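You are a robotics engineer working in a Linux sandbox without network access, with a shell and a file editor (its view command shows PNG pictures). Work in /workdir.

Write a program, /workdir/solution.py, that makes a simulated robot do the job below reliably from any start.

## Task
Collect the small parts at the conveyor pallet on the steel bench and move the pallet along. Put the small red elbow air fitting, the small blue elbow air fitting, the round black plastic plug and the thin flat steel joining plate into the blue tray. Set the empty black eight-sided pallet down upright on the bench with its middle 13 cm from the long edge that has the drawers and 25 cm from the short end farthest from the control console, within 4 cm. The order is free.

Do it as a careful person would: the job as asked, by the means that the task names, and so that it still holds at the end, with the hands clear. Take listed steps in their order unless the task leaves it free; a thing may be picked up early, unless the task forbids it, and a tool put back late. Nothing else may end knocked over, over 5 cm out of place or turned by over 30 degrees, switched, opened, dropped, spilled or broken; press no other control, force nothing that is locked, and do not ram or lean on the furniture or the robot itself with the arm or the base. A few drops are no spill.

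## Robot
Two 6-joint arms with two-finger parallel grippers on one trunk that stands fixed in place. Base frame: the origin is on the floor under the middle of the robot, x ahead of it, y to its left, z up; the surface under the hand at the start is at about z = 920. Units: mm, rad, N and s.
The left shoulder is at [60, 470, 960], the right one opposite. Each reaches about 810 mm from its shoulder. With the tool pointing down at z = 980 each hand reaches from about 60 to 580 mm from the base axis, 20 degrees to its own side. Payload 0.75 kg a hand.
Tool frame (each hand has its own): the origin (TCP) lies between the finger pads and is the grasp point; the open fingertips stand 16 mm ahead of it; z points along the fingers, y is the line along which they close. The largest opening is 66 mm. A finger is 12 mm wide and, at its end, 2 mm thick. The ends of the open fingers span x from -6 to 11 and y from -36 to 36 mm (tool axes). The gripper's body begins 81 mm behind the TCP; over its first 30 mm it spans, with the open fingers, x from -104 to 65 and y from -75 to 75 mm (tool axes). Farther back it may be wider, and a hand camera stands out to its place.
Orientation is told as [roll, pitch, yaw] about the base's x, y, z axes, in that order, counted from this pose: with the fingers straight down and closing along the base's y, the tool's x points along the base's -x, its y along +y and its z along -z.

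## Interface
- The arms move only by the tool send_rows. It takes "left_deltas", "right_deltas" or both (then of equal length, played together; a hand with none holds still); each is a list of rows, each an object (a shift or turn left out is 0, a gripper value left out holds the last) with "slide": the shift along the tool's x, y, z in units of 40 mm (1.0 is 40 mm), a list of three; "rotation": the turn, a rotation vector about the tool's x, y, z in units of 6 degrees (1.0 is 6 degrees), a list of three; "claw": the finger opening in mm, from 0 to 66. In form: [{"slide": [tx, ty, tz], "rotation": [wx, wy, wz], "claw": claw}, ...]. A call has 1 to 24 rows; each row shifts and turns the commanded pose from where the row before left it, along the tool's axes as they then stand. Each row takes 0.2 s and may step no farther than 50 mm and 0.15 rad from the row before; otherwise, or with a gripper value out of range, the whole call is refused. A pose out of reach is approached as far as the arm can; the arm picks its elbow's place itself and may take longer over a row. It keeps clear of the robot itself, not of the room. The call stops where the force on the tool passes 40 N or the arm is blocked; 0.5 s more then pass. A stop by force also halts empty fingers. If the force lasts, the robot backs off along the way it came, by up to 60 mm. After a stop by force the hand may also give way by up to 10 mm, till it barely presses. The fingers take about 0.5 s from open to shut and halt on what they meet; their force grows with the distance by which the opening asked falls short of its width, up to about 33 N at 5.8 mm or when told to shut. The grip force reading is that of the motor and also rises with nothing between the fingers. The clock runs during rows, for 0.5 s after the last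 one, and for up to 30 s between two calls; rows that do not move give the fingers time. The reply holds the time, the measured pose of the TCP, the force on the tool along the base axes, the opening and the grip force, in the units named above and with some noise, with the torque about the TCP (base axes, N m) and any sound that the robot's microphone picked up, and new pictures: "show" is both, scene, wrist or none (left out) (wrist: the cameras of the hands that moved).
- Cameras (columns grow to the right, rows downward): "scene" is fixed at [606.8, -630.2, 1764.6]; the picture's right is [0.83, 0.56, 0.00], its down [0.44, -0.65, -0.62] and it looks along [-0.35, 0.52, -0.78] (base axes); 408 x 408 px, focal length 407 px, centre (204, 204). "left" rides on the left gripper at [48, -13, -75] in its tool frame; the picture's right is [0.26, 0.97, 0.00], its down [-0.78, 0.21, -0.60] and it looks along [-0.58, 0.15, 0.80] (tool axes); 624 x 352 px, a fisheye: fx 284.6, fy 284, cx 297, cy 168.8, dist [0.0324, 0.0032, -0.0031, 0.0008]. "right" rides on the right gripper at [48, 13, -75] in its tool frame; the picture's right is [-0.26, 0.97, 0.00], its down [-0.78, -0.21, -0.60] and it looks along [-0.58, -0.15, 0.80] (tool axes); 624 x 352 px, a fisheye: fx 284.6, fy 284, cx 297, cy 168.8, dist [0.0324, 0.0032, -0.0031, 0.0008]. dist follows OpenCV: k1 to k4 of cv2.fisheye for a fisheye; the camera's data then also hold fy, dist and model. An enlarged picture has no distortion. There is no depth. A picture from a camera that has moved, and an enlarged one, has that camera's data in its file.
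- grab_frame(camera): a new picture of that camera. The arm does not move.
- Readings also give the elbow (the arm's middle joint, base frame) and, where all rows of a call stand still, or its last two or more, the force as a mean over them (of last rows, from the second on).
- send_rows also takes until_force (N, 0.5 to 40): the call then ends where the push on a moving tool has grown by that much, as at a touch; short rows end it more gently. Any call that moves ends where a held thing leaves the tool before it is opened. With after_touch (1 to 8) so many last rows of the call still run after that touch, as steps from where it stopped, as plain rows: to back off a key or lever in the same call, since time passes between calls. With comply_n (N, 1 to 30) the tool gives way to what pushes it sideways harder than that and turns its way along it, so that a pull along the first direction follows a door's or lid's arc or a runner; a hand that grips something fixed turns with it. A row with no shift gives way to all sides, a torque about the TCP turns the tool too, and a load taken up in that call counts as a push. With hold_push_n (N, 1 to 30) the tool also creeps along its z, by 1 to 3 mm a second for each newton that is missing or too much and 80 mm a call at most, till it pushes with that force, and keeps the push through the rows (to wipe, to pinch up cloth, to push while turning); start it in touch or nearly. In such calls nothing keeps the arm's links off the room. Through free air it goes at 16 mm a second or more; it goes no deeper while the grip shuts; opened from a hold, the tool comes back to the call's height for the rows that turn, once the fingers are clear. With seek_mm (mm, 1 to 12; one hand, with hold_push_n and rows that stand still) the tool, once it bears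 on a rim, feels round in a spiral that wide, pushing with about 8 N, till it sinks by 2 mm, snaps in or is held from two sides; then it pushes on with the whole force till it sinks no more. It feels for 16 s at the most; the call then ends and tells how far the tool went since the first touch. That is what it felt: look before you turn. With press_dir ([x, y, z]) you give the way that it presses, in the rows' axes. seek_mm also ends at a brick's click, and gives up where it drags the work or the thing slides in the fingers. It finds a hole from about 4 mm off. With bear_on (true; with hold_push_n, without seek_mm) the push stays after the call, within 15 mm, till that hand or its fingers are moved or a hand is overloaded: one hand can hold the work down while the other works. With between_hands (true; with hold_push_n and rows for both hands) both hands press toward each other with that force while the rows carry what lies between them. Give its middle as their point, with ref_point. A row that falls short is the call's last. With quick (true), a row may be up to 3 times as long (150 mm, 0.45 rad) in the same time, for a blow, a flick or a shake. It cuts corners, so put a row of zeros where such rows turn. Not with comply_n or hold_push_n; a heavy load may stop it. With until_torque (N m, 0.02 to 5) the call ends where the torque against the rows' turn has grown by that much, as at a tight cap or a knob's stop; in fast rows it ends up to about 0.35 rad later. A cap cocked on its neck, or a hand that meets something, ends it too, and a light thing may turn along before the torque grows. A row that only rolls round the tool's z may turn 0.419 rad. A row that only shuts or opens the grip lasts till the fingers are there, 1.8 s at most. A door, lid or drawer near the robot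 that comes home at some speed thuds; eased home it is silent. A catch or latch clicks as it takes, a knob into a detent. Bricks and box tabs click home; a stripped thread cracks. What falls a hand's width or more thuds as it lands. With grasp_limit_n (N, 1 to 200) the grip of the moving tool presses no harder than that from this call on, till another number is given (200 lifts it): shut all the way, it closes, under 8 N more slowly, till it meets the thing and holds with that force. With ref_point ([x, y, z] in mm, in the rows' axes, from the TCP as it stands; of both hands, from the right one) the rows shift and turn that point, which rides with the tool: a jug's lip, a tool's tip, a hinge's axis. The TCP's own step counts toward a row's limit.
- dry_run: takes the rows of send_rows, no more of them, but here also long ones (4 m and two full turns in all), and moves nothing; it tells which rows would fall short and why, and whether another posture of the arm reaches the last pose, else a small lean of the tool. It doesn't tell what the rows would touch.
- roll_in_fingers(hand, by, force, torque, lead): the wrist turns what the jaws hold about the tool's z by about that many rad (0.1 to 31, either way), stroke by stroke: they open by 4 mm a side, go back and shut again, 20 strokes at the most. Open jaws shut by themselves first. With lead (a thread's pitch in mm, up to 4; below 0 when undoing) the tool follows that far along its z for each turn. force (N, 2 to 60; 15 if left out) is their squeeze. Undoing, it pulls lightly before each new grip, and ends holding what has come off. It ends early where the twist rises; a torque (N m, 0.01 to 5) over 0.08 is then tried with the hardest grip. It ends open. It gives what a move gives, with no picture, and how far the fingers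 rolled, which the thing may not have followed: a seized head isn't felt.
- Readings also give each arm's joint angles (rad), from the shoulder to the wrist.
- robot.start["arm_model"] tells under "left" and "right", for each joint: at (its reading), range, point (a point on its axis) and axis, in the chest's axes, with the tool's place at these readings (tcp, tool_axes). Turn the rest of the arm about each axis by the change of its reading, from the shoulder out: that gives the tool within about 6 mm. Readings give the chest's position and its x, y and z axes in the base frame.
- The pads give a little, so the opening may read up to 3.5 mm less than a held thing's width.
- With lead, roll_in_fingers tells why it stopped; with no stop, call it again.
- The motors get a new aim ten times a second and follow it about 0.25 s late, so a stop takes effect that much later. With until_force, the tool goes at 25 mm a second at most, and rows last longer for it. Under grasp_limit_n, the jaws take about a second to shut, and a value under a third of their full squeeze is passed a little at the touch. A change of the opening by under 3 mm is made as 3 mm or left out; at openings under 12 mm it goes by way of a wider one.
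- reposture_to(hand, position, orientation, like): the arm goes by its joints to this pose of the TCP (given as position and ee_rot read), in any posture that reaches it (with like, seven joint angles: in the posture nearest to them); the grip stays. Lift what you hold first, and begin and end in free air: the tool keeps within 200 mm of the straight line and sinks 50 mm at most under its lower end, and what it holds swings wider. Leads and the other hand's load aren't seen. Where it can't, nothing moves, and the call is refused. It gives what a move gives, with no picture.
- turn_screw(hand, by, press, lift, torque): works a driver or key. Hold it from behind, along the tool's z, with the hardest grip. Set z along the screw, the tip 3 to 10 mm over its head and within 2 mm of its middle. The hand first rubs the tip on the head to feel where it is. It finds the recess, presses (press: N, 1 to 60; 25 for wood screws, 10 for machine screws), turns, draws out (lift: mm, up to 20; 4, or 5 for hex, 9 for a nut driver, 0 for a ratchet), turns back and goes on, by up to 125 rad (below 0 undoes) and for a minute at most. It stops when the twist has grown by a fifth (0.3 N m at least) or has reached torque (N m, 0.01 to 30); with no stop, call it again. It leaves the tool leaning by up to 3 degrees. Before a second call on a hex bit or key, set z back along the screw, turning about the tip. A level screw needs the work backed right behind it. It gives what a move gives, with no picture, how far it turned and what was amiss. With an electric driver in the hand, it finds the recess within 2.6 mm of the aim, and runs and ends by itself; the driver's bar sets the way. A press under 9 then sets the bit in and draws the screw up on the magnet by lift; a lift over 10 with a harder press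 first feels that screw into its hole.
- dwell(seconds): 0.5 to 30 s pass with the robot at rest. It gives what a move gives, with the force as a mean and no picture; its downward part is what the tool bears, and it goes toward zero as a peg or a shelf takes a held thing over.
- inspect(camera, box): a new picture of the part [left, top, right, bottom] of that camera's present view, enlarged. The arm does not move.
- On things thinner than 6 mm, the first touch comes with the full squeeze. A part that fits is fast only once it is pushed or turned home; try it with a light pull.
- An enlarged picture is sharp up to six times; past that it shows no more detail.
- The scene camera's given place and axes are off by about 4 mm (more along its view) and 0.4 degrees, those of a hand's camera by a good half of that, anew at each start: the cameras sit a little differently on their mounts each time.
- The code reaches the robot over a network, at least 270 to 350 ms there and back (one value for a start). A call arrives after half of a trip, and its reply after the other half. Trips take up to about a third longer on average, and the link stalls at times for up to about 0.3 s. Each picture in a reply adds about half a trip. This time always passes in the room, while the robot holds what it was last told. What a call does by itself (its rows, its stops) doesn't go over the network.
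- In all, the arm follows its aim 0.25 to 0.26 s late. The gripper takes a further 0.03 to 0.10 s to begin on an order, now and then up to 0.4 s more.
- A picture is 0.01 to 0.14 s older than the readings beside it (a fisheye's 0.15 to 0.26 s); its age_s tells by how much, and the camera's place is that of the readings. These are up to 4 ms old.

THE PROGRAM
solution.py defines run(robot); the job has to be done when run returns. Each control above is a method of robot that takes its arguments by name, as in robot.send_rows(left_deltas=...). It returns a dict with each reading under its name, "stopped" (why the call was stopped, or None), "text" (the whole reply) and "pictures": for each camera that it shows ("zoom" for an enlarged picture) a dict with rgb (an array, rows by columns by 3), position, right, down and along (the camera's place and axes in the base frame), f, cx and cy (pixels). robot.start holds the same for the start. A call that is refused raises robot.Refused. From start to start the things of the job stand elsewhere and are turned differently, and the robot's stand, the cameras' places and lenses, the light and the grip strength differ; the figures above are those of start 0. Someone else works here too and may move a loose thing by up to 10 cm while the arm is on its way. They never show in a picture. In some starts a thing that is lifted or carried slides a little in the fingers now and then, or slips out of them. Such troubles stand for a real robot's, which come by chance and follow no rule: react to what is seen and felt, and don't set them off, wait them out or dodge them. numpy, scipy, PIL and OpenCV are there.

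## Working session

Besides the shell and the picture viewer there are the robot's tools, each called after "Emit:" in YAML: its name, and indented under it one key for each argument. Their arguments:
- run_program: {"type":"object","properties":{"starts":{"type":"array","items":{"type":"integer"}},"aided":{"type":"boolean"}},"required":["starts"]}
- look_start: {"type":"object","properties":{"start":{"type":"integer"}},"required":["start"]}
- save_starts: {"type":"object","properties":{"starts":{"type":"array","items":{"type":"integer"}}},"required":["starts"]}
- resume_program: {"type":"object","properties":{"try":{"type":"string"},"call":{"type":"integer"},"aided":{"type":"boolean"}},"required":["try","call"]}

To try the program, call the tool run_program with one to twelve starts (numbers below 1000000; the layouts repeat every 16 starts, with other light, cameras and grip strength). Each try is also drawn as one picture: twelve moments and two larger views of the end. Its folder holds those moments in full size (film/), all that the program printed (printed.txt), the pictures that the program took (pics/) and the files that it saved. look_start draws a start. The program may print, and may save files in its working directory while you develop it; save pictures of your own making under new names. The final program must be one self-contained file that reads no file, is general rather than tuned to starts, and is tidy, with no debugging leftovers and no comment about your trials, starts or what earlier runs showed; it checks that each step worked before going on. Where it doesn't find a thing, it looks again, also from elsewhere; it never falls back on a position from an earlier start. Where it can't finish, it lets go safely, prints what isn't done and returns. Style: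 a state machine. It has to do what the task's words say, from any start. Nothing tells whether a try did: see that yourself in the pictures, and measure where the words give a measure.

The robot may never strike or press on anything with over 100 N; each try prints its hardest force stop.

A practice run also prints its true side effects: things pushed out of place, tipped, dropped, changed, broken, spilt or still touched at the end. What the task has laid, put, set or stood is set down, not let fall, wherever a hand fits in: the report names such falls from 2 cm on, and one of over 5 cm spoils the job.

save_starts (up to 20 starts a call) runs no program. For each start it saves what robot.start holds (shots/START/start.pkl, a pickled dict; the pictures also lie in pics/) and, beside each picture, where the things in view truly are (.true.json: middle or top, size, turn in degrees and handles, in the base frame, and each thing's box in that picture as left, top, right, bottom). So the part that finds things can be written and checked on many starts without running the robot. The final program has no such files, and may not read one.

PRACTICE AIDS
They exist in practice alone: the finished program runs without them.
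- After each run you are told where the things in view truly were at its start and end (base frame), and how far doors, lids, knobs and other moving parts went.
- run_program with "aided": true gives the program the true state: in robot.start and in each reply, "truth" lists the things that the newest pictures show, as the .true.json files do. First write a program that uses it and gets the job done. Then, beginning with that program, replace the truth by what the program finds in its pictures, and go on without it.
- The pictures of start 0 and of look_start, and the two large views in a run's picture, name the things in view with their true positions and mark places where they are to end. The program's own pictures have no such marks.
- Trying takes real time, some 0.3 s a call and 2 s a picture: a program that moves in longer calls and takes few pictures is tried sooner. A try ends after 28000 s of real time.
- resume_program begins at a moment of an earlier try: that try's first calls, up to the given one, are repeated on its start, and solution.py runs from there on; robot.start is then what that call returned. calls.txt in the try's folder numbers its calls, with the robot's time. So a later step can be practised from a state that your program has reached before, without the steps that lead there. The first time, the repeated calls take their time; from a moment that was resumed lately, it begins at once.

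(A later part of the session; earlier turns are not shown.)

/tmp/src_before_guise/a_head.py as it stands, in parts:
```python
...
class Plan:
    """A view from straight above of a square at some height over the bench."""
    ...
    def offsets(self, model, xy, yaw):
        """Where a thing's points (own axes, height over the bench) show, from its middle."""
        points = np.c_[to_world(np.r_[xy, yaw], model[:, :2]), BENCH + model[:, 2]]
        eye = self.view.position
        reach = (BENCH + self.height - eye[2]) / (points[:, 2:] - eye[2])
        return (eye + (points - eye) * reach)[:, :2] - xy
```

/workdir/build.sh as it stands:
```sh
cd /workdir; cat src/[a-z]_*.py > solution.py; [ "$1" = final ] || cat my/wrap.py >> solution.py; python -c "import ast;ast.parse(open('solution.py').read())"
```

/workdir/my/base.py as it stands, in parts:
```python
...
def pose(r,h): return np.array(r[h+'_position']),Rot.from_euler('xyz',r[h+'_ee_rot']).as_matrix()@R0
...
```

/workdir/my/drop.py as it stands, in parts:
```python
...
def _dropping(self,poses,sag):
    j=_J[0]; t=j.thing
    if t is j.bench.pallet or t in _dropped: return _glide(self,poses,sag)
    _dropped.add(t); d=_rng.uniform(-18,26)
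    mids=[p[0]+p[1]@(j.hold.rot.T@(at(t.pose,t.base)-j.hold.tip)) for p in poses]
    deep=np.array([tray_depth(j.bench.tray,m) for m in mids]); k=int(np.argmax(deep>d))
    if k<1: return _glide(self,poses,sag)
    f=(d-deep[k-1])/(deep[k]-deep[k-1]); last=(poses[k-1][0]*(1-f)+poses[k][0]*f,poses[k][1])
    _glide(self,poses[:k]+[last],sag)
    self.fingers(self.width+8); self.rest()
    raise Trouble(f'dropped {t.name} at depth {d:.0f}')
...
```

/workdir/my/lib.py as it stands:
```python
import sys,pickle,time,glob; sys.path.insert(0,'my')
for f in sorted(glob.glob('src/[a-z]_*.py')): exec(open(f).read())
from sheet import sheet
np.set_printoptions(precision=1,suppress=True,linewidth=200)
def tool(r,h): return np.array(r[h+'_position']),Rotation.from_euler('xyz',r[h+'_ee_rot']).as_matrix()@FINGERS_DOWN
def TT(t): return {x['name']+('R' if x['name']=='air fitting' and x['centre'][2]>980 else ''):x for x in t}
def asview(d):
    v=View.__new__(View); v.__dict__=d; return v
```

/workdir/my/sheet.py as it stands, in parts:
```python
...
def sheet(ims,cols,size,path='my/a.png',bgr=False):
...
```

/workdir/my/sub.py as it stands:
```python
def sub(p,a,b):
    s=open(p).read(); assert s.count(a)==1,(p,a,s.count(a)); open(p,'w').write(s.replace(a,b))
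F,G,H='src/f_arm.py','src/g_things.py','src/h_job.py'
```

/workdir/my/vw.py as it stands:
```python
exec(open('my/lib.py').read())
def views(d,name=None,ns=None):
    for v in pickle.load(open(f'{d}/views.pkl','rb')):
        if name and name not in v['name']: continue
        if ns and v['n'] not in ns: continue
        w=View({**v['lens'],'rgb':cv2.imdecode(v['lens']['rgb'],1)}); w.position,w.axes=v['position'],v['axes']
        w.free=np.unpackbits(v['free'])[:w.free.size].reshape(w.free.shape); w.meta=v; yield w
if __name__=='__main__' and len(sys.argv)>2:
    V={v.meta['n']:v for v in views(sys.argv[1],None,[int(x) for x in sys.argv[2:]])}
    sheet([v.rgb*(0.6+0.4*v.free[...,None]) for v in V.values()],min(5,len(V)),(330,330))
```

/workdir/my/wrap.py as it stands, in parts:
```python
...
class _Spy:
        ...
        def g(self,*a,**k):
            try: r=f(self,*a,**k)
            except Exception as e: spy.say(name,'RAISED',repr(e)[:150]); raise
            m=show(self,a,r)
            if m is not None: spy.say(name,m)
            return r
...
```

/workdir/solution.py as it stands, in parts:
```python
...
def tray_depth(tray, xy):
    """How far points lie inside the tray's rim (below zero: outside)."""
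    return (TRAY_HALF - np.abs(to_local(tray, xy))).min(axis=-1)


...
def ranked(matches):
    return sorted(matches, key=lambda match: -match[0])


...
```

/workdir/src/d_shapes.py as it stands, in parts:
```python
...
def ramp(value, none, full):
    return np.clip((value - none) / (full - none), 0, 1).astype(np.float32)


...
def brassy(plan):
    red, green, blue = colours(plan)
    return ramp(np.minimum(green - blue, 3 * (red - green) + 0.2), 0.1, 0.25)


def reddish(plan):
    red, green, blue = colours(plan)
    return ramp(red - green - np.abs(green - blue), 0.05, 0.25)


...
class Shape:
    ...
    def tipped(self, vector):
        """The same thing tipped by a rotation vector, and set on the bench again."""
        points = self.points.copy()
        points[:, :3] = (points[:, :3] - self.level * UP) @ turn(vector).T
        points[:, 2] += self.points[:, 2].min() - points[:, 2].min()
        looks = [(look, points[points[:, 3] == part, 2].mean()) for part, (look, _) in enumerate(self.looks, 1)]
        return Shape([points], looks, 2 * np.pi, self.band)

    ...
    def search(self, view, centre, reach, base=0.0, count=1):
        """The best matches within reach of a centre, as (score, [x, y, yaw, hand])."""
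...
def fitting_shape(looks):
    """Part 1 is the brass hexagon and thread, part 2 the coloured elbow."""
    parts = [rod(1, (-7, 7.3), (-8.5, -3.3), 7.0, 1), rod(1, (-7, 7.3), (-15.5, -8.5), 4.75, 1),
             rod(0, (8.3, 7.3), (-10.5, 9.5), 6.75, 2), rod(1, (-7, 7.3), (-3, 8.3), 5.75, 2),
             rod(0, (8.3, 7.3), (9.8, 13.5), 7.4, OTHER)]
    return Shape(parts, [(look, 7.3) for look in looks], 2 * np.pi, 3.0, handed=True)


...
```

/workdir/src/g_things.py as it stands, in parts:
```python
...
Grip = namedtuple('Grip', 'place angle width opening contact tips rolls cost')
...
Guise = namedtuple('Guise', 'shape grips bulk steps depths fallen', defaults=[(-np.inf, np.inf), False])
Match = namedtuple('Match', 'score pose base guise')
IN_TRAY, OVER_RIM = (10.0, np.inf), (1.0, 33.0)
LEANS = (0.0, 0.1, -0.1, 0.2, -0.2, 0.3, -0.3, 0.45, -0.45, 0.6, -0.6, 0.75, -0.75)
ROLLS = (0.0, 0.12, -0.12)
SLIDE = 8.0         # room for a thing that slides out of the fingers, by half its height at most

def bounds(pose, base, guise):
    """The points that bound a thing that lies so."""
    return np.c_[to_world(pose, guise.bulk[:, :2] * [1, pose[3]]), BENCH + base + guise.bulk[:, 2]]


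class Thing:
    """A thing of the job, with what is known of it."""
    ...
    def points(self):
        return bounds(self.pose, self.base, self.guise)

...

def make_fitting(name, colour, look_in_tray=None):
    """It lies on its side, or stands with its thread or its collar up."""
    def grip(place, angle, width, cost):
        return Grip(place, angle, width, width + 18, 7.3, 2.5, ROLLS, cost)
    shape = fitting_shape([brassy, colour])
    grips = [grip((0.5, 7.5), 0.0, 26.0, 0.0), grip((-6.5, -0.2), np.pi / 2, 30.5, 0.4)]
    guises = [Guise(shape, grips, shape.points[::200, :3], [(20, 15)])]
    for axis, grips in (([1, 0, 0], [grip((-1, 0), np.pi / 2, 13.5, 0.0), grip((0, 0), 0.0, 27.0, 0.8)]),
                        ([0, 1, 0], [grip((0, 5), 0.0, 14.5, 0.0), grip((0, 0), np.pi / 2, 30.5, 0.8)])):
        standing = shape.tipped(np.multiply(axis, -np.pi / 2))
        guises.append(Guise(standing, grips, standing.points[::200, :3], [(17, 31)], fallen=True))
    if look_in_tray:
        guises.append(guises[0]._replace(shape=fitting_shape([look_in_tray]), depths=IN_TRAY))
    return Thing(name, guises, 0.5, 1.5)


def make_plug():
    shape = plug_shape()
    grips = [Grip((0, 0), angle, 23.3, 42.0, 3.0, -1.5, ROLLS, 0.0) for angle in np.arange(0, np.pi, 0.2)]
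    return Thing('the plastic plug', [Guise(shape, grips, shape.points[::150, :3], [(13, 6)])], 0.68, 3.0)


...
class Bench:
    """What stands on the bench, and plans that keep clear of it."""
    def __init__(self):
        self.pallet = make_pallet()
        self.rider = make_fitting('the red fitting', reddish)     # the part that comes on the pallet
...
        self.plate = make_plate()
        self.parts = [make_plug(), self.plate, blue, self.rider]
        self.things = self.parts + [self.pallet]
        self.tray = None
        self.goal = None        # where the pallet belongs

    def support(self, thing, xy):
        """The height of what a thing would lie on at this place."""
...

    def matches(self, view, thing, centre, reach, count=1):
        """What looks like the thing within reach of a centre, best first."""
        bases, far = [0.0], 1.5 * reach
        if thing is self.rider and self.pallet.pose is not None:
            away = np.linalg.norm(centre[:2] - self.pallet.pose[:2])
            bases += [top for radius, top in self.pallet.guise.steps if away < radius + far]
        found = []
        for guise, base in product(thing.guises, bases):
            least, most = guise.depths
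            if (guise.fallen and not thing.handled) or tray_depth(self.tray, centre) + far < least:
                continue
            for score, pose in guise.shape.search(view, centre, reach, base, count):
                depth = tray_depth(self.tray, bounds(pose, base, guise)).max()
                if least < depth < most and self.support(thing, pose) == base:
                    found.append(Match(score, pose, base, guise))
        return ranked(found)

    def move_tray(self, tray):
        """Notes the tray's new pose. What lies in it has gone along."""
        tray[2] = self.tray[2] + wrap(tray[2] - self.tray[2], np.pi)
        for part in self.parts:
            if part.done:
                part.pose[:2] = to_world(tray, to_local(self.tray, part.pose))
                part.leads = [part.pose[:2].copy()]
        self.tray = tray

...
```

```bash
cd /workdir; cat > /tmp/v.py <<'E'
exec(open('my/vw.py').read().split("if __name__")[0])
b=Bench(); t=b.rider; ims=[]
for w in views('runs/021_start414','red'):
    m=w.meta
    if m['n']<636 or np.abs(m['centre']-[470,30]).max()>m['reach']+20: continue
    r=[g.shape.search(w,m['centre'],m['reach'],0.0,1) for g in t.guises]
    print(m['n'],m['reach'],[(round(float(x[0][0]),2),(x[0][1]*[1,1,57.3,1]).round().tolist()) for x in r if x])
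    if r[2]:
        p=Plan(w,r[2][0][1],30,8,0.25); im=p.rgb.copy(); ims.append(p.rgb)
        sh=t.guises[2].shape; o=(p.offsets(sh.points[:,:3],r[2][0][1][:2],r[2][0][1][2])+r[2][0][1][:2]-p.corner)/p.step
        o=np.clip(o.round().astype(int),0,239); im[o[:,1],o[:,0]]=np.array([[0,0,0],[255,255,0],[255,0,0]]+[[200]*3]*7)[sh.points[:,3].astype(int)]; ims.append(im)
sheet(ims[:16],8,(200,200))
E
python /tmp/v.py
```

```text
638 75 [(0.26, [417.0, 33.0, 210.0, -1.0]), (0.2, [424.0, 36.0, 310.0, 1.0]), (0.44, [421.0, 35.0, 40.0, 1.0])]
648 130 [(0.33, [418.0, 36.0, 200.0, -1.0]), (0.32, [418.0, 42.0, 142.0, 1.0]), (0.55, [422.0, 35.0, 38.0, 1.0])]
651 130 []
667 75 [(0.14, [423.0, 38.0, 58.0, 1.0]), (0.17, [423.0, 35.0, 316.0, 1.0]), (0.34, [421.0, 36.0, 44.0, 1.0])]
671 110 [(0.3, [418.0, 35.0, 202.0, -1.0]), (0.29, [418.0, 42.0, 136.0, 1.0]), (0.5, [422.0, 35.0, 36.0, 1.0])]
675 110 []
679 110 [(0.15, [420.0, 34.0, 194.0, -1.0]), (0.14, [413.0, 46.0, 126.0, 1.0]), (0.39, [421.0, 37.0, 40.0, 1.0])]
705 110 [(0.56, [414.0, 34.0, 222.0, -1.0]), (0.4, [418.0, 32.0, 110.0, 1.0]), (0.63, [419.0, 39.0, 48.0, 1.0])]
711 75 [(0.13, [418.0, 33.0, 212.0, -1.0]), (0.16, [423.0, 35.0, 318.0, 1.0]), (0.34, [421.0, 36.0, 44.0, 1.0])]
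718 110 []
723 110 [(0.51, [414.0, 35.0, 224.0, -1.0]), (0.35, [415.0, 34.0, 96.0, 1.0]), (0.53, [419.0, 40.0, 44.0, 1.0])]
729 75 [(0.14, [418.0, 33.0, 210.0, -1.0]), (0.17, [422.0, 35.0, 316.0, 1.0]), (0.36, [421.0, 36.0, 44.0, 1.0])]
772 75 [(0.14, [417.0, 33.0, 214.0, -1.0]), (0.16, [423.0, 34.0, 314.0, 1.0]), (0.34, [421.0, 36.0, 42.0, 1.0])]
776 130 [(0.17, [425.0, 39.0, 54.0, 1.0]), (0.19, [424.0, 35.0, 300.0, 1.0]), (0.39, [422.0, 37.0, 34.0, 1.0])]
779 130 [(0.19, [423.0, 40.0, 56.0, 1.0]), (0.21, [430.0, 28.0, 334.0, 1.0]), (0.26, [421.0, 35.0, 44.0, 1.0])]
795 75 [(0.14, [417.0, 33.0, 214.0, -1.0]), (0.17, [422.0, 35.0, 316.0, 1.0]), (0.34, [420.0, 36.0, 44.0, 1.0])]
801 110 [(0.34, [418.0, 35.0, 202.0, -1.0]), (0.35, [420.0, 44.0, 122.0, 1.0]), (0.54, [422.0, 35.0, 40.0, 1.0])]
805 110 [(0.14, [424.0, 37.0, 66.0, 1.0]), (0.14, [413.0, 45.0, 130.0, 1.0]), (0.38, [421.0, 37.0, 40.0, 1.0])]
809 110 []
836 110 [(0.55, [414.0, 34.0, 222.0, -1.0]), (0.39, [417.0, 32.0, 108.0, 1.0]), (0.62, [418.0, 39.0, 48.0, 1.0])]
842 75 [(0.14, [417.0, 32.0, 216.0, -1.0]), (0.16, [423.0, 35.0, 316.0, 1.0]), (0.34, [421.0, 35.0, 44.0, 1.0])]
848 110 [(0.52, [413.0, 34.0, 224.0, -1.0]), (0.36, [415.0, 33.0, 96.0, 1.0]), (0.55, [419.0, 40.0, 44.0, 1.0])]
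854 75 [(0.14, [423.0, 37.0, 68.0, 1.0]), (0.17, [423.0, 35.0, 316.0, 1.0]), (0.36, [421.0, 36.0, 44.0, 1.0])]
861 110 []
```

View /workdir/my/a.png

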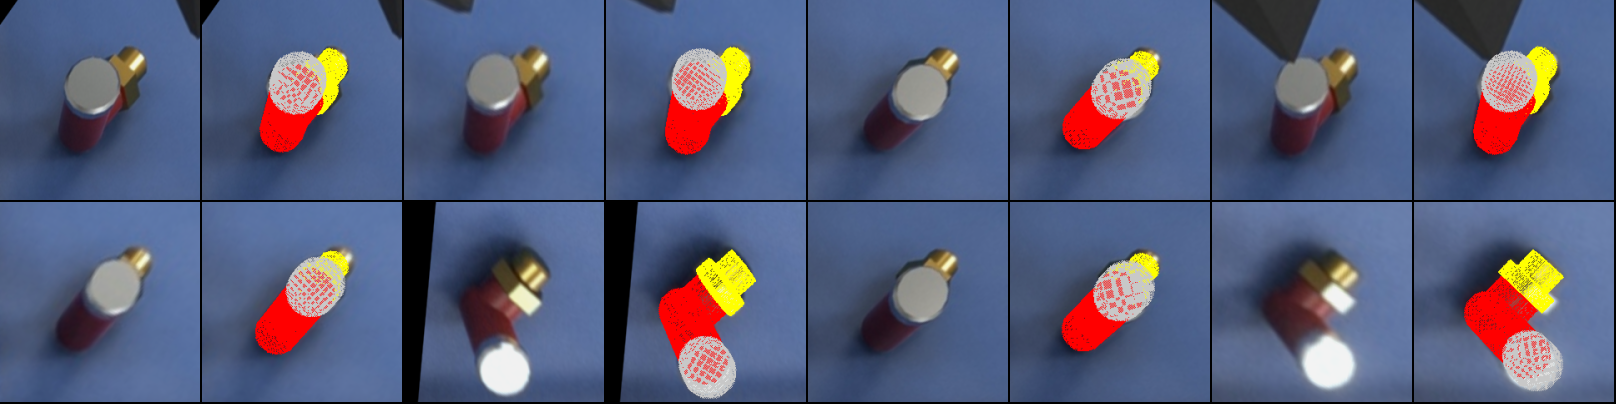

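```bash
cd /workdir; python - <<'E'
exec(open('my/sub.py').read())
sub('src/d_shapes.py',"ramp(red - green - np.abs(green - blue), 0.05, 0.25)","ramp(red - green - np.maximum(green - blue, 0), 0.03, 0.22)")
E
python /tmp/v.py; cat > /tmp/v2.py <<'E'
exec(open('my/vw.py').read().split("if __name__")[0])
ims=[]
for w in views('runs/021_start414','red',[638,667,648,705]):
    p=Plan(w,np.array([421,35.]),30,8,0.25); ims+= [p.rgb,np.dstack([reddish(p),brassy(p),0*brassy(p)])*255]
sheet(ims,8,(200,200))
E
python /tmp/v2.py
```

```text
638 75 [(0.39, [418.0, 36.0, 198.0, -1.0]), (0.34, [417.0, 42.0, 146.0, 1.0]), (0.69, [421.0, 35.0, 38.0, 1.0])]
648 130 [(0.45, [418.0, 36.0, 200.0, -1.0]), (0.37, [418.0, 42.0, 150.0, 1.0]), (0.68, [422.0, 36.0, 36.0, 1.0])]
651 130 [(0.2, [418.0, 34.0, 206.0, -1.0]), (0.17, [419.0, 40.0, 108.0, 1.0]), (0.38, [421.0, 35.0, 48.0, 1.0])]
667 75 [(0.3, [423.0, 38.0, 58.0, 1.0]), (0.28, [414.0, 45.0, 132.0, 1.0]), (0.73, [421.0, 36.0, 42.0, 1.0])]
671 110 [(0.4, [418.0, 35.0, 202.0, -1.0]), (0.33, [417.0, 42.0, 148.0, 1.0]), (0.68, [422.0, 35.0, 36.0, 1.0])]
675 110 []
679 110 [(0.22, [419.0, 35.0, 202.0, -1.0]), (0.25, [413.0, 46.0, 130.0, 1.0]), (0.67, [421.0, 37.0, 40.0, 1.0])]
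705 110 [(0.6, [414.0, 34.0, 230.0, -1.0]), (0.4, [418.0, 32.0, 110.0, 1.0]), (0.66, [418.0, 39.0, 48.0, 1.0])]
711 75 [(0.29, [423.0, 39.0, 60.0, 1.0]), (0.27, [414.0, 45.0, 128.0, 1.0]), (0.75, [421.0, 36.0, 42.0, 1.0])]
718 110 []
723 110 [(0.54, [413.0, 35.0, 224.0, -1.0]), (0.34, [415.0, 34.0, 96.0, 1.0]), (0.57, [418.0, 40.0, 46.0, 1.0])]
729 75 [(0.29, [422.0, 38.0, 60.0, 1.0]), (0.27, [414.0, 45.0, 130.0, 1.0]), (0.75, [421.0, 36.0, 42.0, 1.0])]
772 75 [(0.3, [424.0, 39.0, 56.0, 1.0]), (0.28, [414.0, 45.0, 132.0, 1.0]), (0.75, [421.0, 36.0, 42.0, 1.0])]
776 130 [(0.31, [419.0, 35.0, 202.0, -1.0]), (0.27, [415.0, 44.0, 146.0, 1.0]), (0.66, [421.0, 37.0, 34.0, 1.0])]
779 130 [(0.36, [423.0, 40.0, 56.0, 1.0]), (0.37, [416.0, 39.0, 106.0, 1.0]), (0.66, [421.0, 35.0, 46.0, 1.0])]
795 75 [(0.29, [422.0, 38.0, 60.0, 1.0]), (0.27, [421.0, 36.0, 314.0, 1.0]), (0.73, [421.0, 36.0, 42.0, 1.0])]
801 110 [(0.44, [418.0, 35.0, 200.0, -1.0]), (0.39, [417.0, 42.0, 148.0, 1.0]), (0.69, [422.0, 36.0, 34.0, 1.0])]
805 110 [(0.22, [419.0, 35.0, 202.0, -1.0]), (0.25, [414.0, 46.0, 126.0, 1.0]), (0.67, [421.0, 37.0, 40.0, 1.0])]
809 110 []
836 110 [(0.58, [413.0, 33.0, 230.0, -1.0]), (0.4, [417.0, 32.0, 110.0, 1.0]), (0.64, [418.0, 39.0, 48.0, 1.0])]
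842 75 [(0.3, [423.0, 38.0, 60.0, 1.0]), (0.27, [414.0, 44.0, 132.0, 1.0]), (0.74, [421.0, 36.0, 42.0, 1.0])]
848 110 [(0.55, [413.0, 34.0, 222.0, -1.0]), (0.36, [415.0, 33.0, 98.0, 1.0]), (0.58, [418.0, 39.0, 48.0, 1.0])]
854 75 [(0.29, [418.0, 34.0, 210.0, -1.0]), (0.27, [422.0, 37.0, 316.0, 1.0]), (0.75, [421.0, 36.0, 42.0, 1.0])]
861 110 []
```

View /workdir/my/a.png

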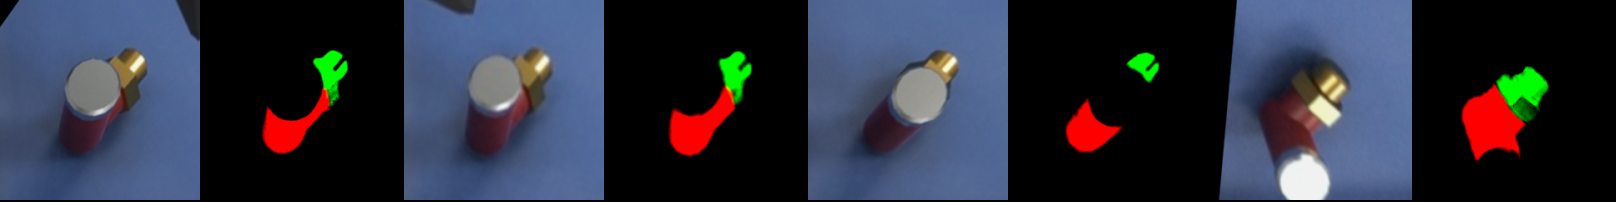

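```bash
cd /workdir; cat > /tmp/e5.py <<'E'
exec(open('my/sub.py').read())
s=open(G).read()
a=s.index('def make_fitting('); b=s.index('def make_plug(')
s=s[:a]+'''def make_fitting(name, sights):
    """It lies on its side, or stands with its thread or its collar up. sights: pairs of looks and depths."""
    def grip(place, angle, width, cost):
        return Grip(place, angle, width, width + 18, 7.3, 2.5, ROLLS, cost)
    square, guises = np.pi / 2, []
    for looks, depths in sights:
        lying = fitting_shape(looks)
        for shape, grips in (
                (lying, [grip((0.5, 7.5), 0.0, 26.0, 0.0), grip((-6.5, -0.2), square, 30.5, 0.4)]),
                (lying.tipped([-square, 0, 0]), [grip((-1, 0), square, 13.5, 0.0), grip((0, 0), 0.0, 27.0, 0.8)]),
                (lying.tipped([0, -square, 0]), [grip((0, 5), 0.0, 14.5, 0.0), grip((0, 0), square, 30.5, 0.8)])):
            steps = [(20, shape.points[:, 2].max())]
            guises.append(Guise(shape, grips, shape.points[::200, :3], steps, depths, shape is not lying))
    return Thing(name, guises, 0.5, 1.5)


'''+s[b:]
open(G,'w').write(s)
sub(G,'''Guise = namedtuple('Guise', 'shape grips bulk steps depths fallen', defaults=[(-np.inf, np.inf), False])
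Match = namedtuple('Match', 'score pose base guise')
IN_TRAY, OVER_RIM = (10.0, np.inf), (1.0, 33.0)
''','''ANYWHERE, IN_TRAY, OVER_RIM = (-np.inf, np.inf), (10.0, np.inf), (1.0, 33.0)
Guise = namedtuple('Guise', 'shape grips bulk steps depths fallen', defaults=[ANYWHERE, False])
Match = namedtuple('Match', 'score pose base guise')
''')
sub(G,'''        self.rider = make_fitting('the red fitting', reddish)     # the part that comes on the pallet
        blue = make_fitting('the blue fitting', bluish, lone_brass)
''','''        self.rider = make_fitting('the red fitting', [([brassy, reddish], ANYWHERE)])   # it comes on the pallet
        blue = make_fitting('the blue fitting', [([brassy, bluish], ANYWHERE), ([lone_brass], IN_TRAY)])
''')
sub(G,"found.append(Match(score, pose, base, guise))","found.append(Match(score - 0.03 * guise.fallen, pose, base, guise))")
E
python /tmp/e5.py; cat > my/t_reg.py <<'E'
exec(open('my/vw.py').read().split("if __name__")[0])
import re
from multiprocessing import Pool
b=Bench(); TH={t.name:t for t in b.things}
def job(d):
    out=[]; log=open(d+'/log.txt').read()
    for w in views(d,'fitting'):
        m=w.meta; t=TH[m['name']]
        mm=re.search(r'\[%d \d+s\] matches %s \[([\d.]+).*\n.*spot %s \[(.*?)\] base ([\d.]+)'%(m['n'],t.name,t.name),log)
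        if not mm or m['reach']>80: continue
        old=float(mm[1]); pose=np.array(mm[2].split(),float); base=float(mm[3])
        gs=t.guises if base==0 else t.guises[:3]
        r=[g.shape.search(w,pose[:2],12,base,1) for g in gs]
        sc=[float(x[0][0])-0.03*g.fallen if x else 0 for x,g in zip(r,gs)]; k=int(np.argmax(sc))
        out.append((d[5:],m['n'],t.name,base,old,np.round(sc,2).tolist(),k,np.linalg.norm(r[k][0][1][:2]-pose[:2]).round(1)))
    return out
cv2.setNumThreads(1)
with Pool(2) as p: R=sum(p.map(job,[x[:-10] for x in sorted(glob.glob(sys.argv[1]+"/views.pkl"))]),[])
print(len(R),np.percentile([max(r[5])-r[4] for r in R],[0,5,50,95]).round(2).tolist())
for r in R:
    if r[6]%3 or r[7]>2 or max(r[5])<r[4]-0.04: print(*r)
E
time python my/t_reg.py 'runs/0[12][18]_start[14]??*' | grep -v "412 [34].. the red"
```

```text
213 [-0.05, -0.03, 0.0, 0.21]
011_start100 283 the blue fitting 0.0 0.76 [0.21, 0.2, 0.27, 0.73, 0.48, 0.76] 5 6.7
011_start100 407 the blue fitting 0.0 0.75 [0.22, 0.17, 0.26, 0.75, 0.49, 0.76] 5 8.0
011_start134 211 the blue fitting 0.0 0.75 [0.74, 0.41, 0.48, 0.7, 0.35, 0.77] 5 5.0
011_start134 216 the blue fitting 0.0 0.73 [0.73, 0.36, 0.53, 0.69, 0.24, 0.89] 5 9.6
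011_start134 258 the blue fitting 0.0 0.69 [0.23, 0.15, 0.25, 0.68, 0.32, 0.74] 5 7.1
011_start134 377 the blue fitting 0.0 0.7 [0.24, 0.15, 0.26, 0.7, 0.35, 0.73] 5 5.7
011_start151 266 the blue fitting 0.0 0.75 [0.21, 0.19, 0.28, 0.74, 0.44, 0.81] 5 6.7
011_start151 395 the blue fitting 0.0 0.75 [0.21, 0.16, 0.28, 0.74, 0.45, 0.81] 5 7.1
018_start401 439 the blue fitting 0.0 0.78 [0.17, 0.14, 0.1, 0.77, 0.6, 0.76] 3 4.3
018_start406 220 the blue fitting 0.0 0.73 [0.73, 0.36, 0.53, 0.69, 0.24, 0.91] 5 9.2
018_start406 281 the blue fitting 0.0 0.72 [0.22, 0.15, 0.26, 0.71, 0.35, 0.77] 5 6.5
018_start406 442 the blue fitting 0.0 0.71 [0.23, 0.15, 0.26, 0.71, 0.35, 0.74] 5 6.7
018_start407 448 the blue fitting 0.0 0.76 [0.22, 0.2, 0.27, 0.75, 0.49, 0.79] 5 6.8
018_start408 248 the blue fitting 0.0 0.74 [0.21, 0.19, 0.26, 0.73, 0.44, 0.79] 5 8.2
018_start408 417 the blue fitting 0.0 0.77 [0.23, 0.18, 0.27, 0.76, 0.46, 0.82] 5 7.5
018_start409 265 the red fitting 64.0 0.53 [0.81, 0.33, 0.6] 0 6.0
021_start1178 338 the blue fitting 0.0 0.59 [0.79, 0.47, 0.74, 0.81, 0.67, 0.78] 3 8.1
021_start1263 604 the blue fitting 0.0 0.53 [0.27, 0.14, 0.21, 0.54, 0.42, 0.57] 5 16.9
021_start1263 773 the blue fitting 0.0 0.55 [0.24, 0.13, 0.19, 0.57, 0.42, 0.58] 5 2.6
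021_start1263 777 the blue fitting 0.0 0.51 [0.25, 0.11, 0.22, 0.52, 0.36, 0.52] 3 9.8
021_start412 287 the blue fitting 0.0 0.71 [0.16, 0.2, 0.17, 0.72, 0.47, 0.68] 3 2.7
021_start413 569 the blue fitting 0.0 0.79 [0.44, 0.17, 0.35, 0.79, 0.58, 0.79] 3 2.1
021_start413 595 the red fitting 64.0 0.84 [0.79, 0.44, 0.57] 0 0.3
021_start414 110 the blue fitting 0.0 0.83 [0.82, 0.52, 0.61, 0.79, 0.5, 0.84] 5 7.0
021_start414 554 the blue fitting 0.0 0.82 [0.82, 0.52, 0.61, 0.79, 0.48, 0.85] 5 7.0
021_start416 530 the blue fitting 0.0 0.76 [0.41, 0.18, 0.26, 0.77, 0.52, 0.78] 5 6.9
real	2m54.625s
user	5m46.404s
sys	0m0.178s
```

```bash
cd /workdir; cat > /tmp/e6.py <<'E'
exec(open('my/sub.py').read())
s=open(G).read()
a=s.index('    def matches(self'); b=s.index('    def move_tray(')
s=s[:a]+'''    def matches(self, view, thing, centre, reach, count=1):
        """What looks like the thing within reach of a centre, best first."""
        bases, far = [0.0], 1.5 * reach
        if thing is self.rider and self.pallet.pose is not None:
            away = np.linalg.norm(centre[:2] - self.pallet.pose[:2])
            bases += [top for radius, top in self.pallet.guise.steps if away < radius + far]
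        found = []
        for fallen in (False, True):
            for guise, base in product(thing.guises, bases):
                least, most = guise.depths
                if guise.fallen == fallen and tray_depth(self.tray, centre) + far > least:
                    found += [Match(score, pose, base, guise)
                              for score, pose in guise.shape.search(view, centre, reach, base, count)
                              if least < tray_depth(self.tray, bounds(pose, base, guise)).max() < most
                              and self.support(thing, pose) == base]
            if not thing.handled or any(match.score > PLAIN for match in found):
                break
        return ranked(found)

'''+s[b:]
open(G,'w').write(s)
sub(G,"(10.0, np.inf), (1.0, 33.0)","(15.0, np.inf), (1.0, 33.0)")
sub(G,"SLIDE = 8.0 ","PLAIN = 0.64        # a thing that scores so well as it usually lies has not fallen into another guise\nSLIDE = 8.0 ")
E
python /tmp/e6.py; sed -n 1,110p src/g_things.py; sh build.sh; cat my/drop.py >> solution.py; awk 'length>120' src/*.py
```

```text
# ---------------------------------------------------------------- the things and their grips

# place and angle (of the closing line) in the thing's axes; contact and tips are heights
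Grip = namedtuple('Grip', 'place angle width opening contact tips rolls cost')
Hold = namedtuple('Hold', 'tip rot lean roll grip')
# One way for a thing to lie and look. bulk: points that bound it; steps: radius and top of cylinders
# that hold it; depths: how far into the tray it must reach; fallen: it lies so only after a fall.
ANYWHERE, IN_TRAY, OVER_RIM = (-np.inf, np.inf), (15.0, np.inf), (1.0, 33.0)
Guise = namedtuple('Guise', 'shape grips bulk steps depths fallen', defaults=[ANYWHERE, False])
Match = namedtuple('Match', 'score pose base guise')
LEANS = (0.0, 0.1, -0.1, 0.2, -0.2, 0.3, -0.3, 0.45, -0.45, 0.6, -0.6, 0.75, -0.75)
ROLLS = (0.0, 0.12, -0.12)
PLAIN = 0.64        # a thing that scores so well as it usually lies has not fallen into another guise
SLIDE = 8.0         # room for a thing that slides out of the fingers, by half its height at most


def bounds(pose, base, guise):
    """The points that bound a thing that lies so."""
    return np.c_[to_world(pose, guise.bulk[:, :2] * [1, pose[3]]), BENCH + base + guise.bulk[:, 2]]


class Thing:
    """A thing of the job, with what is known of it."""

    def __init__(self, name, guises, sure, stiff):
        self.name, self.guises = name, guises
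        self.sure = sure        # least score of a match in a hand's picture
        self.stiff = stiff      # cost of gripping it, or setting it down, aslant
        self.pose = None        # x, y, yaw, hand
        self.base = 0.0         # height of what it lies on
        self.guise = guises[0]
        self.leads = []         # places where it may be
        self.missed = []        # turns of the hand with which a grip has failed
        self.handled = self.done = False

    def place(self, match):
        """Takes a match in a picture as how it lies."""
        _, self.pose, self.base, self.guise = match
        self.leads = [self.pose[:2].copy()]

    def points(self):
        return bounds(self.pose, self.base, self.guise)

    def move(self, first, last):
        """Notes that the hand took it from one hold to another."""
        swing = last.rot @ first.rot.T
        middle = last.tip + swing @ (at(self.pose, self.base) - first.tip)
        self.pose = np.r_[middle[:2], self.pose[2] + attitude(last.rot)[0] - attitude(first.rot)[0], self.pose[3]]
        self.base, self.leads = 0.0, [middle[:2]]

    def holds(self):
        """The ways to grip it where it lies, each with its cost."""
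        for grip, flip, lean in product(self.guise.grips, (0, np.pi), LEANS):
            place = to_world(self.pose, np.multiply(grip.place, [1, self.pose[3]]))
            yaw = self.pose[2] + self.pose[3] * grip.angle + np.pi / 2 + flip
            for roll in grip.rolls:
                rot = hand_turn(yaw, lean, roll)
                tips = grip.tips + 4.7 * abs(np.sin(lean)) + 0.5 * grip.width * abs(roll)
                tip = at(place, self.base + grip.contact) + rot[:, 2] * (grip.contact - max(tips, 1)) / -rot[2, 2]
                tip[2] = BENCH + self.base + tips
                misses = sum(np.sum(rot * missed) > 2.85 for missed in self.missed)
                cost = grip.cost + self.stiff * abs(lean) + 8 * abs(roll) + 0.8 * misses
                yield cost, Hold(tip, rot, lean, roll, grip)


def hand_turn(yaw, lean, roll):
    """The tool leaning about its closing line, and that line rolled out of the level."""
    return posture(yaw, lean * heading(yaw) + roll * heading(yaw + np.pi / 2))


def make_fitting(name, sights):
    """It lies on its side, or stands with its thread or its collar up. sights: pairs of looks and depths."""
    def grip(place, angle, width, cost):
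        return Grip(place, angle, width, width + 18, 7.3, 2.5, ROLLS, cost)
    square, guises = np.pi / 2, []
    for looks, depths in sights:
        lying = fitting_shape(looks)
        for shape, grips in (
                (lying, [grip((0.5, 7.5), 0.0, 26.0, 0.0), grip((-6.5, -0.2), square, 30.5, 0.4)]),
                (lying.tipped([-square, 0, 0]), [grip((-1, 0), square, 13.5, 0.0), grip((0, 0), 0.0, 27.0, 0.8)]),
                (lying.tipped([0, -square, 0]), [grip((0, 5), 0.0, 14.5, 0.0), grip((0, 0), square, 30.5, 0.8)])):
            steps = [(20, shape.points[:, 2].max())]
            guises.append(Guise(shape, grips, shape.points[::200, :3], steps, depths, shape is not lying))
    return Thing(name, guises, 0.5, 1.5)


def make_plug():
    shape = plug_shape()
    grips = [Grip((0, 0), angle, 23.3, 42.0, 3.0, -1.5, ROLLS, 0.0) for angle in np.arange(0, np.pi, 0.2)]
    return Thing('the plastic plug', [Guise(shape, grips, shape.points[::150, :3], [(13, 6)])], 0.68, 3.0)


def make_plate():
    """It lies flat, or leans on the tray's wall."""
    shape = plate_shape()
    grips = [Grip((0, along), 0.0, 22.0, 40.0, 2.0, -3.0, [0.0], abs(along) / 8) for along in (0, -16, 16)]
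    grips.append(Grip((0, 0), np.pi / 2, 60.0, OPEN, 2.0, -3.0, [0.0], 5.0))
    flat = Guise(shape, grips, shape.points[::150, :3] * [1, 1, 0], [(32, 3)])
    guises = [flat, flat._replace(shape=plate_in_tray_shape(), depths=IN_TRAY)]
    for tilt in (0.36, 0.52):
        leaning = shape.tipped([tilt, 0, 0])
        grips = [Grip((0, along), 0.0, 22.0, 40.0, 2 + (30 + along) * tilt, 1.0, [0.0], -along / 12)
                 for along in (-4, -10, -16)]
        guises.append(Guise(leaning, grips, leaning.points[::150, :3] - 2 * UP, [(32, 30)], OVER_RIM, True))
    return Thing('the joining plate', guises, 0.58, 4.0)


def make_pallet():
```

```bash
cd /workdir; sed -i 's/d=_rng.uniform(-18,26)/d=_rng.uniform(-22,16)/' my/drop.py; sh build.sh; cat my/drop.py >> solution.py; python -c "import ast;ast.parse(open('solution.py').read())"
```

```text
(no output)
```

Emit:
run_program:
  starts: [412,413,414,416,1178,1263]
  aided: true

```text
start 412: the program ran to its end; ended at 1554 s after 822 calls; force stops 0; side effects: air fitting was let fall 5 cm into its place; picture: runs/022_start412/film.png
truly, at the start (base frame, mm): air fitting middle [527.0, 153.0, 991.0], turned -11.0 degrees; hub tray middle [505.0, -90.0, 931.0], turned -180.0 degrees; air fitting middle [562.0, -393.0, 927.0], turned -122.0 degrees; plastic plug middle [523.0, -307.0, 923.0], turned -39.0 degrees; joining plate middle [448.0, -368.0, 921.0], turned -135.0 degrees; conveyor pallet middle [529.0, 155.0, 952.0], turned -11.0 degrees; bench front strip top [475.0, -450.0, 920.0], turned -180.0 degrees; fittings drawer middle [498.0, -230.0, 783.0], slid to 0.0 (shut 0.0, open 320.0)
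truly, at the end (base frame, mm): air fitting middle [393.0, -24.0, 934.0], turned -57.0 degrees; hub tray middle [504.0, -89.0, 931.0], turned 180.0 degrees; air fitting middle [458.0, -106.0, 931.0], turned 4.0 degrees; plastic plug middle [395.0, -150.0, 927.0], turned -67.0 degrees; joining plate middle [463.0, -148.0, 925.0], turned 94.0 degrees; conveyor pallet middle [480.0, 299.0, 952.0], turned -13.0 degrees; bench front strip top [475.0, -450.0, 920.0], turned -180.0 degrees
truly, parts that move: fittings drawer slides from 0 (shut) to 320 (open) mm: 0 at the start, 0 to 0 on the way, 0 at the end; stop button slides from 0 (shut) to 4 (open) mm: -0 at the start, -0 to -0 on the way, -0 at the end; jog button slides from 0 (shut) to 4 (open) mm: -0 at the start, -0 to -0 on the way, -0 at the end; start button slides from 0 (shut) to 4 (open) mm: -0 at the start, -0 to -0 on the way, -0 at the end; speed switch turns from 0 (shut) to 90 (open) degrees: 0 at the start, 0 to 0 on the way, 0 at the end; mode switch turns from 0 (shut) to 90 (open) degrees: 0 at the start, 0 to 0 on the way, 0 at the end; tools drawer slides from 0 (shut) to 320 (open) mm: 0 at the start, 0 to 0 on the way, 0 at the end; gate switch turns from 0 (shut) to 90 (open) degrees: 0 at the start, 0 to 0 on the way, 0 at the end
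carry: dropped the plastic plug at depth -14
carry: dropped the joining plate at depth -4
carry: dropped the blue fitting at depth 12
carry: dropped the red fitting at depth 1
grip: the fingers shut to 14.1 mm on the red fitting
search: the red fitting is not to be found
search: the red fitting is not to be found
Not done: the red fitting
calls 822 t 1554 cpu 402

start 413: the program ran to its end; ended at 782 s after 518 calls; force stops 0; side effects: none; picture: runs/022_start413/film.png
truly, at the start (base frame, mm): air fitting middle [421.0, 207.0, 991.0], turned 148.0 degrees; hub tray middle [405.0, -90.0, 931.0], turned 180.0 degrees; air fitting middle [498.0, -293.0, 927.0], turned 129.0 degrees; plastic plug middle [365.0, -265.0, 923.0], turned 158.0 degrees; joining plate middle [342.0, -363.0, 921.0], turned 94.0 degrees; conveyor pallet middle [418.0, 206.0, 952.0], turned 148.0 degrees; bench front strip top [375.0, -450.0, 920.0], turned 180.0 degrees; fittings drawer middle [398.0, -230.0, 783.0], slid to 0.0 (shut 0.0, open 320.0)
truly, at the end (base frame, mm): air fitting middle [379.0, -32.0, 931.0], turned -63.0 degrees; hub tray middle [404.0, -89.0, 931.0], turned -180.0 degrees; air fitting middle [467.0, -194.0, 949.0], turned 130.0 degrees; plastic plug middle [359.0, -152.0, 927.0], turned 154.0 degrees; joining plate middle [318.0, -72.0, 925.0], turned 57.0 degrees; conveyor pallet middle [380.0, 298.0, 952.0], turned 148.0 degrees; bench front strip top [375.0, -450.0, 920.0], turned 180.0 degrees; stop button middle [546.0, -634.0, 1001.0], slid to -0.0 (shut 0.0, open 4.0); reset button middle [546.0, -757.0, 1001.0], slid to -0.0 (shut 0.0, open 4.0); push button middle [546.0, -818.0, 1001.0], slid to -0.0 (shut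 0.0, open 4.0); mode switch middle [616.0, -657.0, 1005.0], turned to 0.0 degrees (shut 0.0, open 90.0); sponge middle [570.0, -475.0, 936.0]
truly, parts that move: fittings drawer slides from 0 (shut) to 320 (open) mm: 0 at the start, 0 to 0 on the way, 0 at the end; stop button slides from 0 (shut) to 4 (open) mm: -0 at the start, -0 to -0 on the way, -0 at the end; start button slides from 0 (shut) to 4 (open) mm: -0 at the start, -0 to -0 on the way, -0 at the end; mode switch turns from 0 (shut) to 90 (open) degrees: 0 at the start, 0 to 0 on the way, 0 at the end; speed switch turns from 0 (shut) to 90 (open) degrees: 0 at the start, 0 to 0 on the way, 0 at the end; gate switch turns from 0 (shut) to 90 (open) degrees: 0 at the start, 0 to 0 on the way, 0 at the end; tools drawer slides from 0 (shut) to 320 (open) mm: 0 at the start, 0 to 0 on the way, 0 at the end; jog button slides from 0 (shut) to 4 (open) mm: -0 at the start, -0 to -0 on the way, -0 at the end
carry: dropped the plastic plug at depth -6
carry: dropped the joining plate at depth -16
carry: dropped the blue fitting at depth 5
carry: dropped the red fitting at depth -3
All parts are in the tray and the pallet is in place.
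calls 518 t 782 cpu 100

start 414: the program ran to its end; ended at 864 s after 542 calls; force stops 0; side effects: none; picture: runs/022_start414/film.png
truly, at the start (base frame, mm): air fitting middle [510.0, 211.0, 991.0], turned -65.0 degrees; hub tray middle [488.0, -73.0, 931.0], turned -91.0 degrees; air fitting middle [543.0, -306.0, 927.0], turned 100.0 degrees; plastic plug middle [315.0, -200.0, 923.0], turned 61.0 degrees; joining plate middle [391.0, -284.0, 921.0], turned 39.0 degrees; conveyor pallet middle [513.0, 211.0, 952.0], turned -65.0 degrees; bench front strip top [425.0, -400.0, 920.0], turned -180.0 degrees; fittings drawer middle [448.0, -180.0, 783.0], slid to 0.0 (shut 0.0, open 320.0)
truly, at the end (base frame, mm): air fitting middle [433.0, 25.0, 939.0], turned -50.0 degrees; hub tray middle [488.0, -73.0, 931.0], turned -91.0 degrees; air fitting middle [484.0, -181.0, 931.0], turned -149.0 degrees; plastic plug middle [401.0, -189.0, 927.0], turned 124.0 degrees; joining plate middle [429.0, -114.0, 925.0], turned 11.0 degrees; conveyor pallet middle [430.0, 347.0, 952.0], turned -65.0 degrees; bench front strip top [425.0, -400.0, 920.0], turned -180.0 degrees; jog button middle [596.0, -645.0, 1001.0], slid to -0.0 (shut 0.0, open 4.0); start button middle [596.0, -522.0, 1001.0], slid to -0.0 (shut 0.0, open 4.0); push button middle [596.0, -768.0, 1001.0], slid to -0.0 (shut 0.0, open 4.0)
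truly, parts that move: fittings drawer slides from 0 (shut) to 320 (open) mm: 0 at the start, 0 to 0 on the way, 0 at the end; jog button slides from 0 (shut) to 4 (open) mm: -0 at the start, -0 to -0 on the way, -0 at the end; stop button slides from 0 (shut) to 4 (open) mm: -0 at the start, -0 to -0 on the way, -0 at the end; reset button slides from 0 (shut) to 4 (open) mm: -0 at the start, -0 to -0 on the way, -0 at the end; start button slides from 0 (shut) to 4 (open) mm: -0 at the start, -0 to -0 on the way, -0 at the end; speed switch turns from 0 (shut) to 90 (open) degrees: 0 at the start, 0 to 0 on the way, 0 at the end; mode switch turns from 0 (shut) to 90 (open) degrees: 0 at the start, 0 to 0 on the way, 0 at the end; tools drawer slides from 0 (shut) to 320 (open) mm: 0 at the start, 0 to 0 on the way, 0 at the end
carry: dropped the plastic plug at depth -0
carry: dropped the joining plate at depth -8
carry: dropped the blue fitting at depth -13
carry: dropped the red fitting at depth -17
All parts are in the tray and the pallet is in place.
calls 542 t 864 cpu 134

start 416: the program ran to its end; ended at 997 s after 602 calls; force stops 0; side effects: none; picture: runs/022_start416/film.png
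truly, at the start (base frame, mm): air fitting middle [370.0, 102.0, 991.0], turned -154.0 degrees; hub tray middle [455.0, -140.0, 931.0], turned -180.0 degrees; air fitting middle [552.0, -365.0, 927.0], turned 151.0 degrees; plastic plug middle [330.0, -458.0, 923.0], turned -82.0 degrees; joining plate middle [449.0, -415.0, 921.0], turned -120.0 degrees; conveyor pallet middle [370.0, 99.0, 952.0], turned -154.0 degrees; bench front strip top [425.0, -500.0, 920.0], turned -180.0 degrees; fittings drawer middle [448.0, -280.0, 783.0], slid to 0.0 (shut 0.0, open 320.0)
truly, at the end (base frame, mm): air fitting middle [356.0, -78.0, 931.0], turned -29.0 degrees; hub tray middle [455.0, -139.0, 931.0], turned 180.0 degrees; air fitting middle [388.0, -161.0, 931.0], turned -46.0 degrees; plastic plug middle [346.0, -248.0, 945.0], turned -46.0 degrees; joining plate middle [438.0, -232.0, 925.0], turned -90.0 degrees; conveyor pallet middle [436.0, 247.0, 952.0], turned -153.0 degrees; bench front strip top [425.0, -500.0, 920.0], turned -180.0 degrees; start button middle [596.0, -622.0, 1001.0], slid to -0.0 (shut 0.0, open 4.0); reset button middle [596.0, -807.0, 1001.0], slid to -0.0 (shut 0.0, open 4.0)
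truly, parts that move: fittings drawer slides from 0 (shut) to 320 (open) mm: 0 at the start, 0 to 0 on the way, 0 at the end; start button slides from 0 (shut) to 4 (open) mm: -0 at the start, -0 to -0 on the way, -0 at the end; stop button slides from 0 (shut) to 4 (open) mm: -0 at the start, -0 to -0 on the way, -0 at the end; jog button slides from 0 (shut) to 4 (open) mm: -0 at the start, -0 to -0 on the way, -0 at the end; reset button slides from 0 (shut) to 4 (open) mm: -0 at the start, -0 to -0 on the way, -0 at the end; speed switch turns from 0 (shut) to 90 (open) degrees: 0 at the start, 0 to 0 on the way, 0 at the end; tools drawer slides from 0 (shut) to 320 (open) mm: 0 at the start, 0 to 0 on the way, 0 at the end; mode switch turns from 0 (shut) to 90 (open) degrees: 0 at the start, 0 to 0 on the way, 0 at the end
carry: dropped the plastic plug at depth 1
aim: the plastic plug is no longer there
aim: the plastic plug is no longer there
aim: the plastic plug is no longer there
aim: the plastic plug is no longer there
aim: the plastic plug is no longer there
carry: dropped the joining plate at depth 5
carry: dropped the blue fitting at depth -5
carry: dropped the red fitting at depth -13
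aim: the red fitting is no longer there
Not done: the plastic plug
calls 602 t 997 cpu 131

start 1178: the program ran to its end; ended at 883 s after 571 calls; force stops 0; side effects: none; picture: runs/022_start1178/film.png
truly, at the start (base frame, mm): air fitting middle [424.0, 228.0, 991.0], turned -110.0 degrees; hub tray middle [405.0, -90.0, 931.0], turned 180.0 degrees; air fitting middle [345.0, -326.0, 927.0], turned -48.0 degrees; plastic plug middle [398.0, -308.0, 923.0], turned -133.0 degrees; joining plate middle [290.0, -272.0, 921.0], turned 156.0 degrees; conveyor pallet middle [426.0, 226.0, 952.0], turned -110.0 degrees; bench front strip top [375.0, -450.0, 920.0], turned 180.0 degrees; fittings drawer middle [398.0, -230.0, 783.0], slid to 0.0 (shut 0.0, open 320.0); tools drawer middle [398.0, 250.0, 783.0], slid to 0.0 (shut 0.0, open 320.0)
truly, at the end (base frame, mm): air fitting middle [376.0, -32.0, 939.0], turned -143.0 degrees; hub tray middle [405.0, -89.0, 931.0], turned -180.0 degrees; air fitting middle [297.0, -51.0, 931.0], turned 152.0 degrees; plastic plug middle [385.0, -148.0, 927.0], turned -162.0 degrees; joining plate middle [296.0, -128.0, 925.0], turned -180.0 degrees; conveyor pallet middle [384.0, 299.0, 952.0], turned -111.0 degrees; bench front strip top [375.0, -450.0, 920.0], turned 180.0 degrees; stop button middle [546.0, -634.0, 1001.0], slid to -0.0 (shut 0.0, open 4.0); push button middle [546.0, -818.0, 1001.0], slid to -0.0 (shut 0.0, open 4.0); mode switch middle [616.0, -657.0, 1005.0], turned to 0.0 degrees (shut 0.0, open 90.0); sponge middle [570.0, -475.0, 936.0]
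truly, parts that move: fittings drawer slides from 0 (shut) to 320 (open) mm: 0 at the start, 0 to 0 on the way, 0 at the end; tools drawer slides from 0 (shut) to 320 (open) mm: 0 at the start, 0 to 0 on the way, 0 at the end; start button slides from 0 (shut) to 4 (open) mm: -0 at the start, -0 to -0 on the way, -0 at the end; speed switch turns from 0 (shut) to 90 (open) degrees: 0 at the start, 0 to 0 on the way, 0 at the end; stop button slides from 0 (shut) to 4 (open) mm: -0 at the start, -0 to -0 on the way, -0 at the end; jog button slides from 0 (shut) to 4 (open) mm: -0 at the start, -0 to -0 on the way, -0 at the end; reset button slides from 0 (shut) to 4 (open) mm: -0 at the start, -0 to -0 on the way, -0 at the end; push button slides from 0 (shut) to 4 (open) mm: -0 at the start, -0 to -0 on the way, -0 at the end
carry: dropped the plastic plug at depth -11
carry: dropped the joining plate at depth 3
carry: dropped the blue fitting at depth -11
carry: dropped the red fitting at depth 3
All parts are in the tray and the pallet is in place.
calls 571 t 883 cpu 113

start 1263: the program ran to its end; ended at 827 s after 544 calls; force stops 0; side effects: air fitting was let fall 4 cm into its place; picture: runs/022_start1263/film.png
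truly, at the start (base frame, mm): air fitting middle [530.0, 236.0, 991.0], turned 67.0 degrees; hub tray middle [455.0, -40.0, 931.0], turned 180.0 degrees; air fitting middle [409.0, -300.0, 927.0], turned -60.0 degrees; plastic plug middle [324.0, -276.0, 923.0], turned 46.0 degrees; joining plate middle [417.0, -226.0, 921.0], turned 62.0 degrees; conveyor pallet middle [528.0, 239.0, 952.0], turned 67.0 degrees; bench front strip top [425.0, -400.0, 920.0], turned 180.0 degrees; fittings drawer middle [448.0, -180.0, 783.0], slid to 0.0 (shut 0.0, open 320.0)
truly, at the end (base frame, mm): air fitting middle [348.0, 24.0, 931.0], turned 33.0 degrees; hub tray middle [455.0, -40.0, 931.0], turned 180.0 degrees; air fitting middle [432.0, -116.0, 931.0], turned -66.0 degrees; plastic plug middle [347.0, -98.0, 927.0], turned 20.0 degrees; joining plate middle [428.0, -78.0, 925.0], turned -44.0 degrees; conveyor pallet middle [434.0, 348.0, 952.0], turned 67.0 degrees; bench front strip top [425.0, -400.0, 920.0], turned 180.0 degrees; jog button middle [596.0, -645.0, 1001.0], slid to -0.0 (shut 0.0, open 4.0); reset button middle [596.0, -707.0, 1001.0], slid to -0.0 (shut 0.0, open 4.0); stop button middle [596.0, -584.0, 1001.0], slid to -0.0 (shut 0.0, open 4.0); push button middle [596.0, -768.0, 1001.0], slid to -0.0 (shut 0.0, open 4.0); start button middle [596.0, -522.0, 1001.0], slid to -0.0 (shut 0.0, open 4.0)
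truly, parts that move: fittings drawer slides from 0 (shut) to 320 (open) mm: 0 at the start, 0 to 0 on the way, 0 at the end; start button slides from 0 (shut) to 4 (open) mm: -0 at the start, -0 to -0 on the way, -0 at the end; speed switch turns from 0 (shut) to 90 (open) degrees: 0 at the start, 0 to 0 on the way, 0 at the end; stop button slides from 0 (shut) to 4 (open) mm: -0 at the start, -0 to -0 on the way, -0 at the end; mode switch turns from 0 (shut) to 90 (open) degrees: 0 at the start, 0 to 0 on the way, 0 at the end; tools drawer slides from 0 (shut) to 320 (open) mm: 0 at the start, 0 to 0 on the way, 0 at the end; jog button slides from 0 (shut) to 4 (open) mm: -0 at the start, -0 to -0 on the way, -0 at the end; reset button slides from 0 (shut) to 4 (open) mm: -0 at the start, -0 to -0 on the way, -0 at the end
carry: dropped the plastic plug at depth -9
carry: dropped the joining plate at depth -8
carry: dropped the blue fitting at depth 13
carry: dropped the red fitting at depth -10
All parts are in the tray and the pallet is in place.
calls 544 t 827 cpu 122
```

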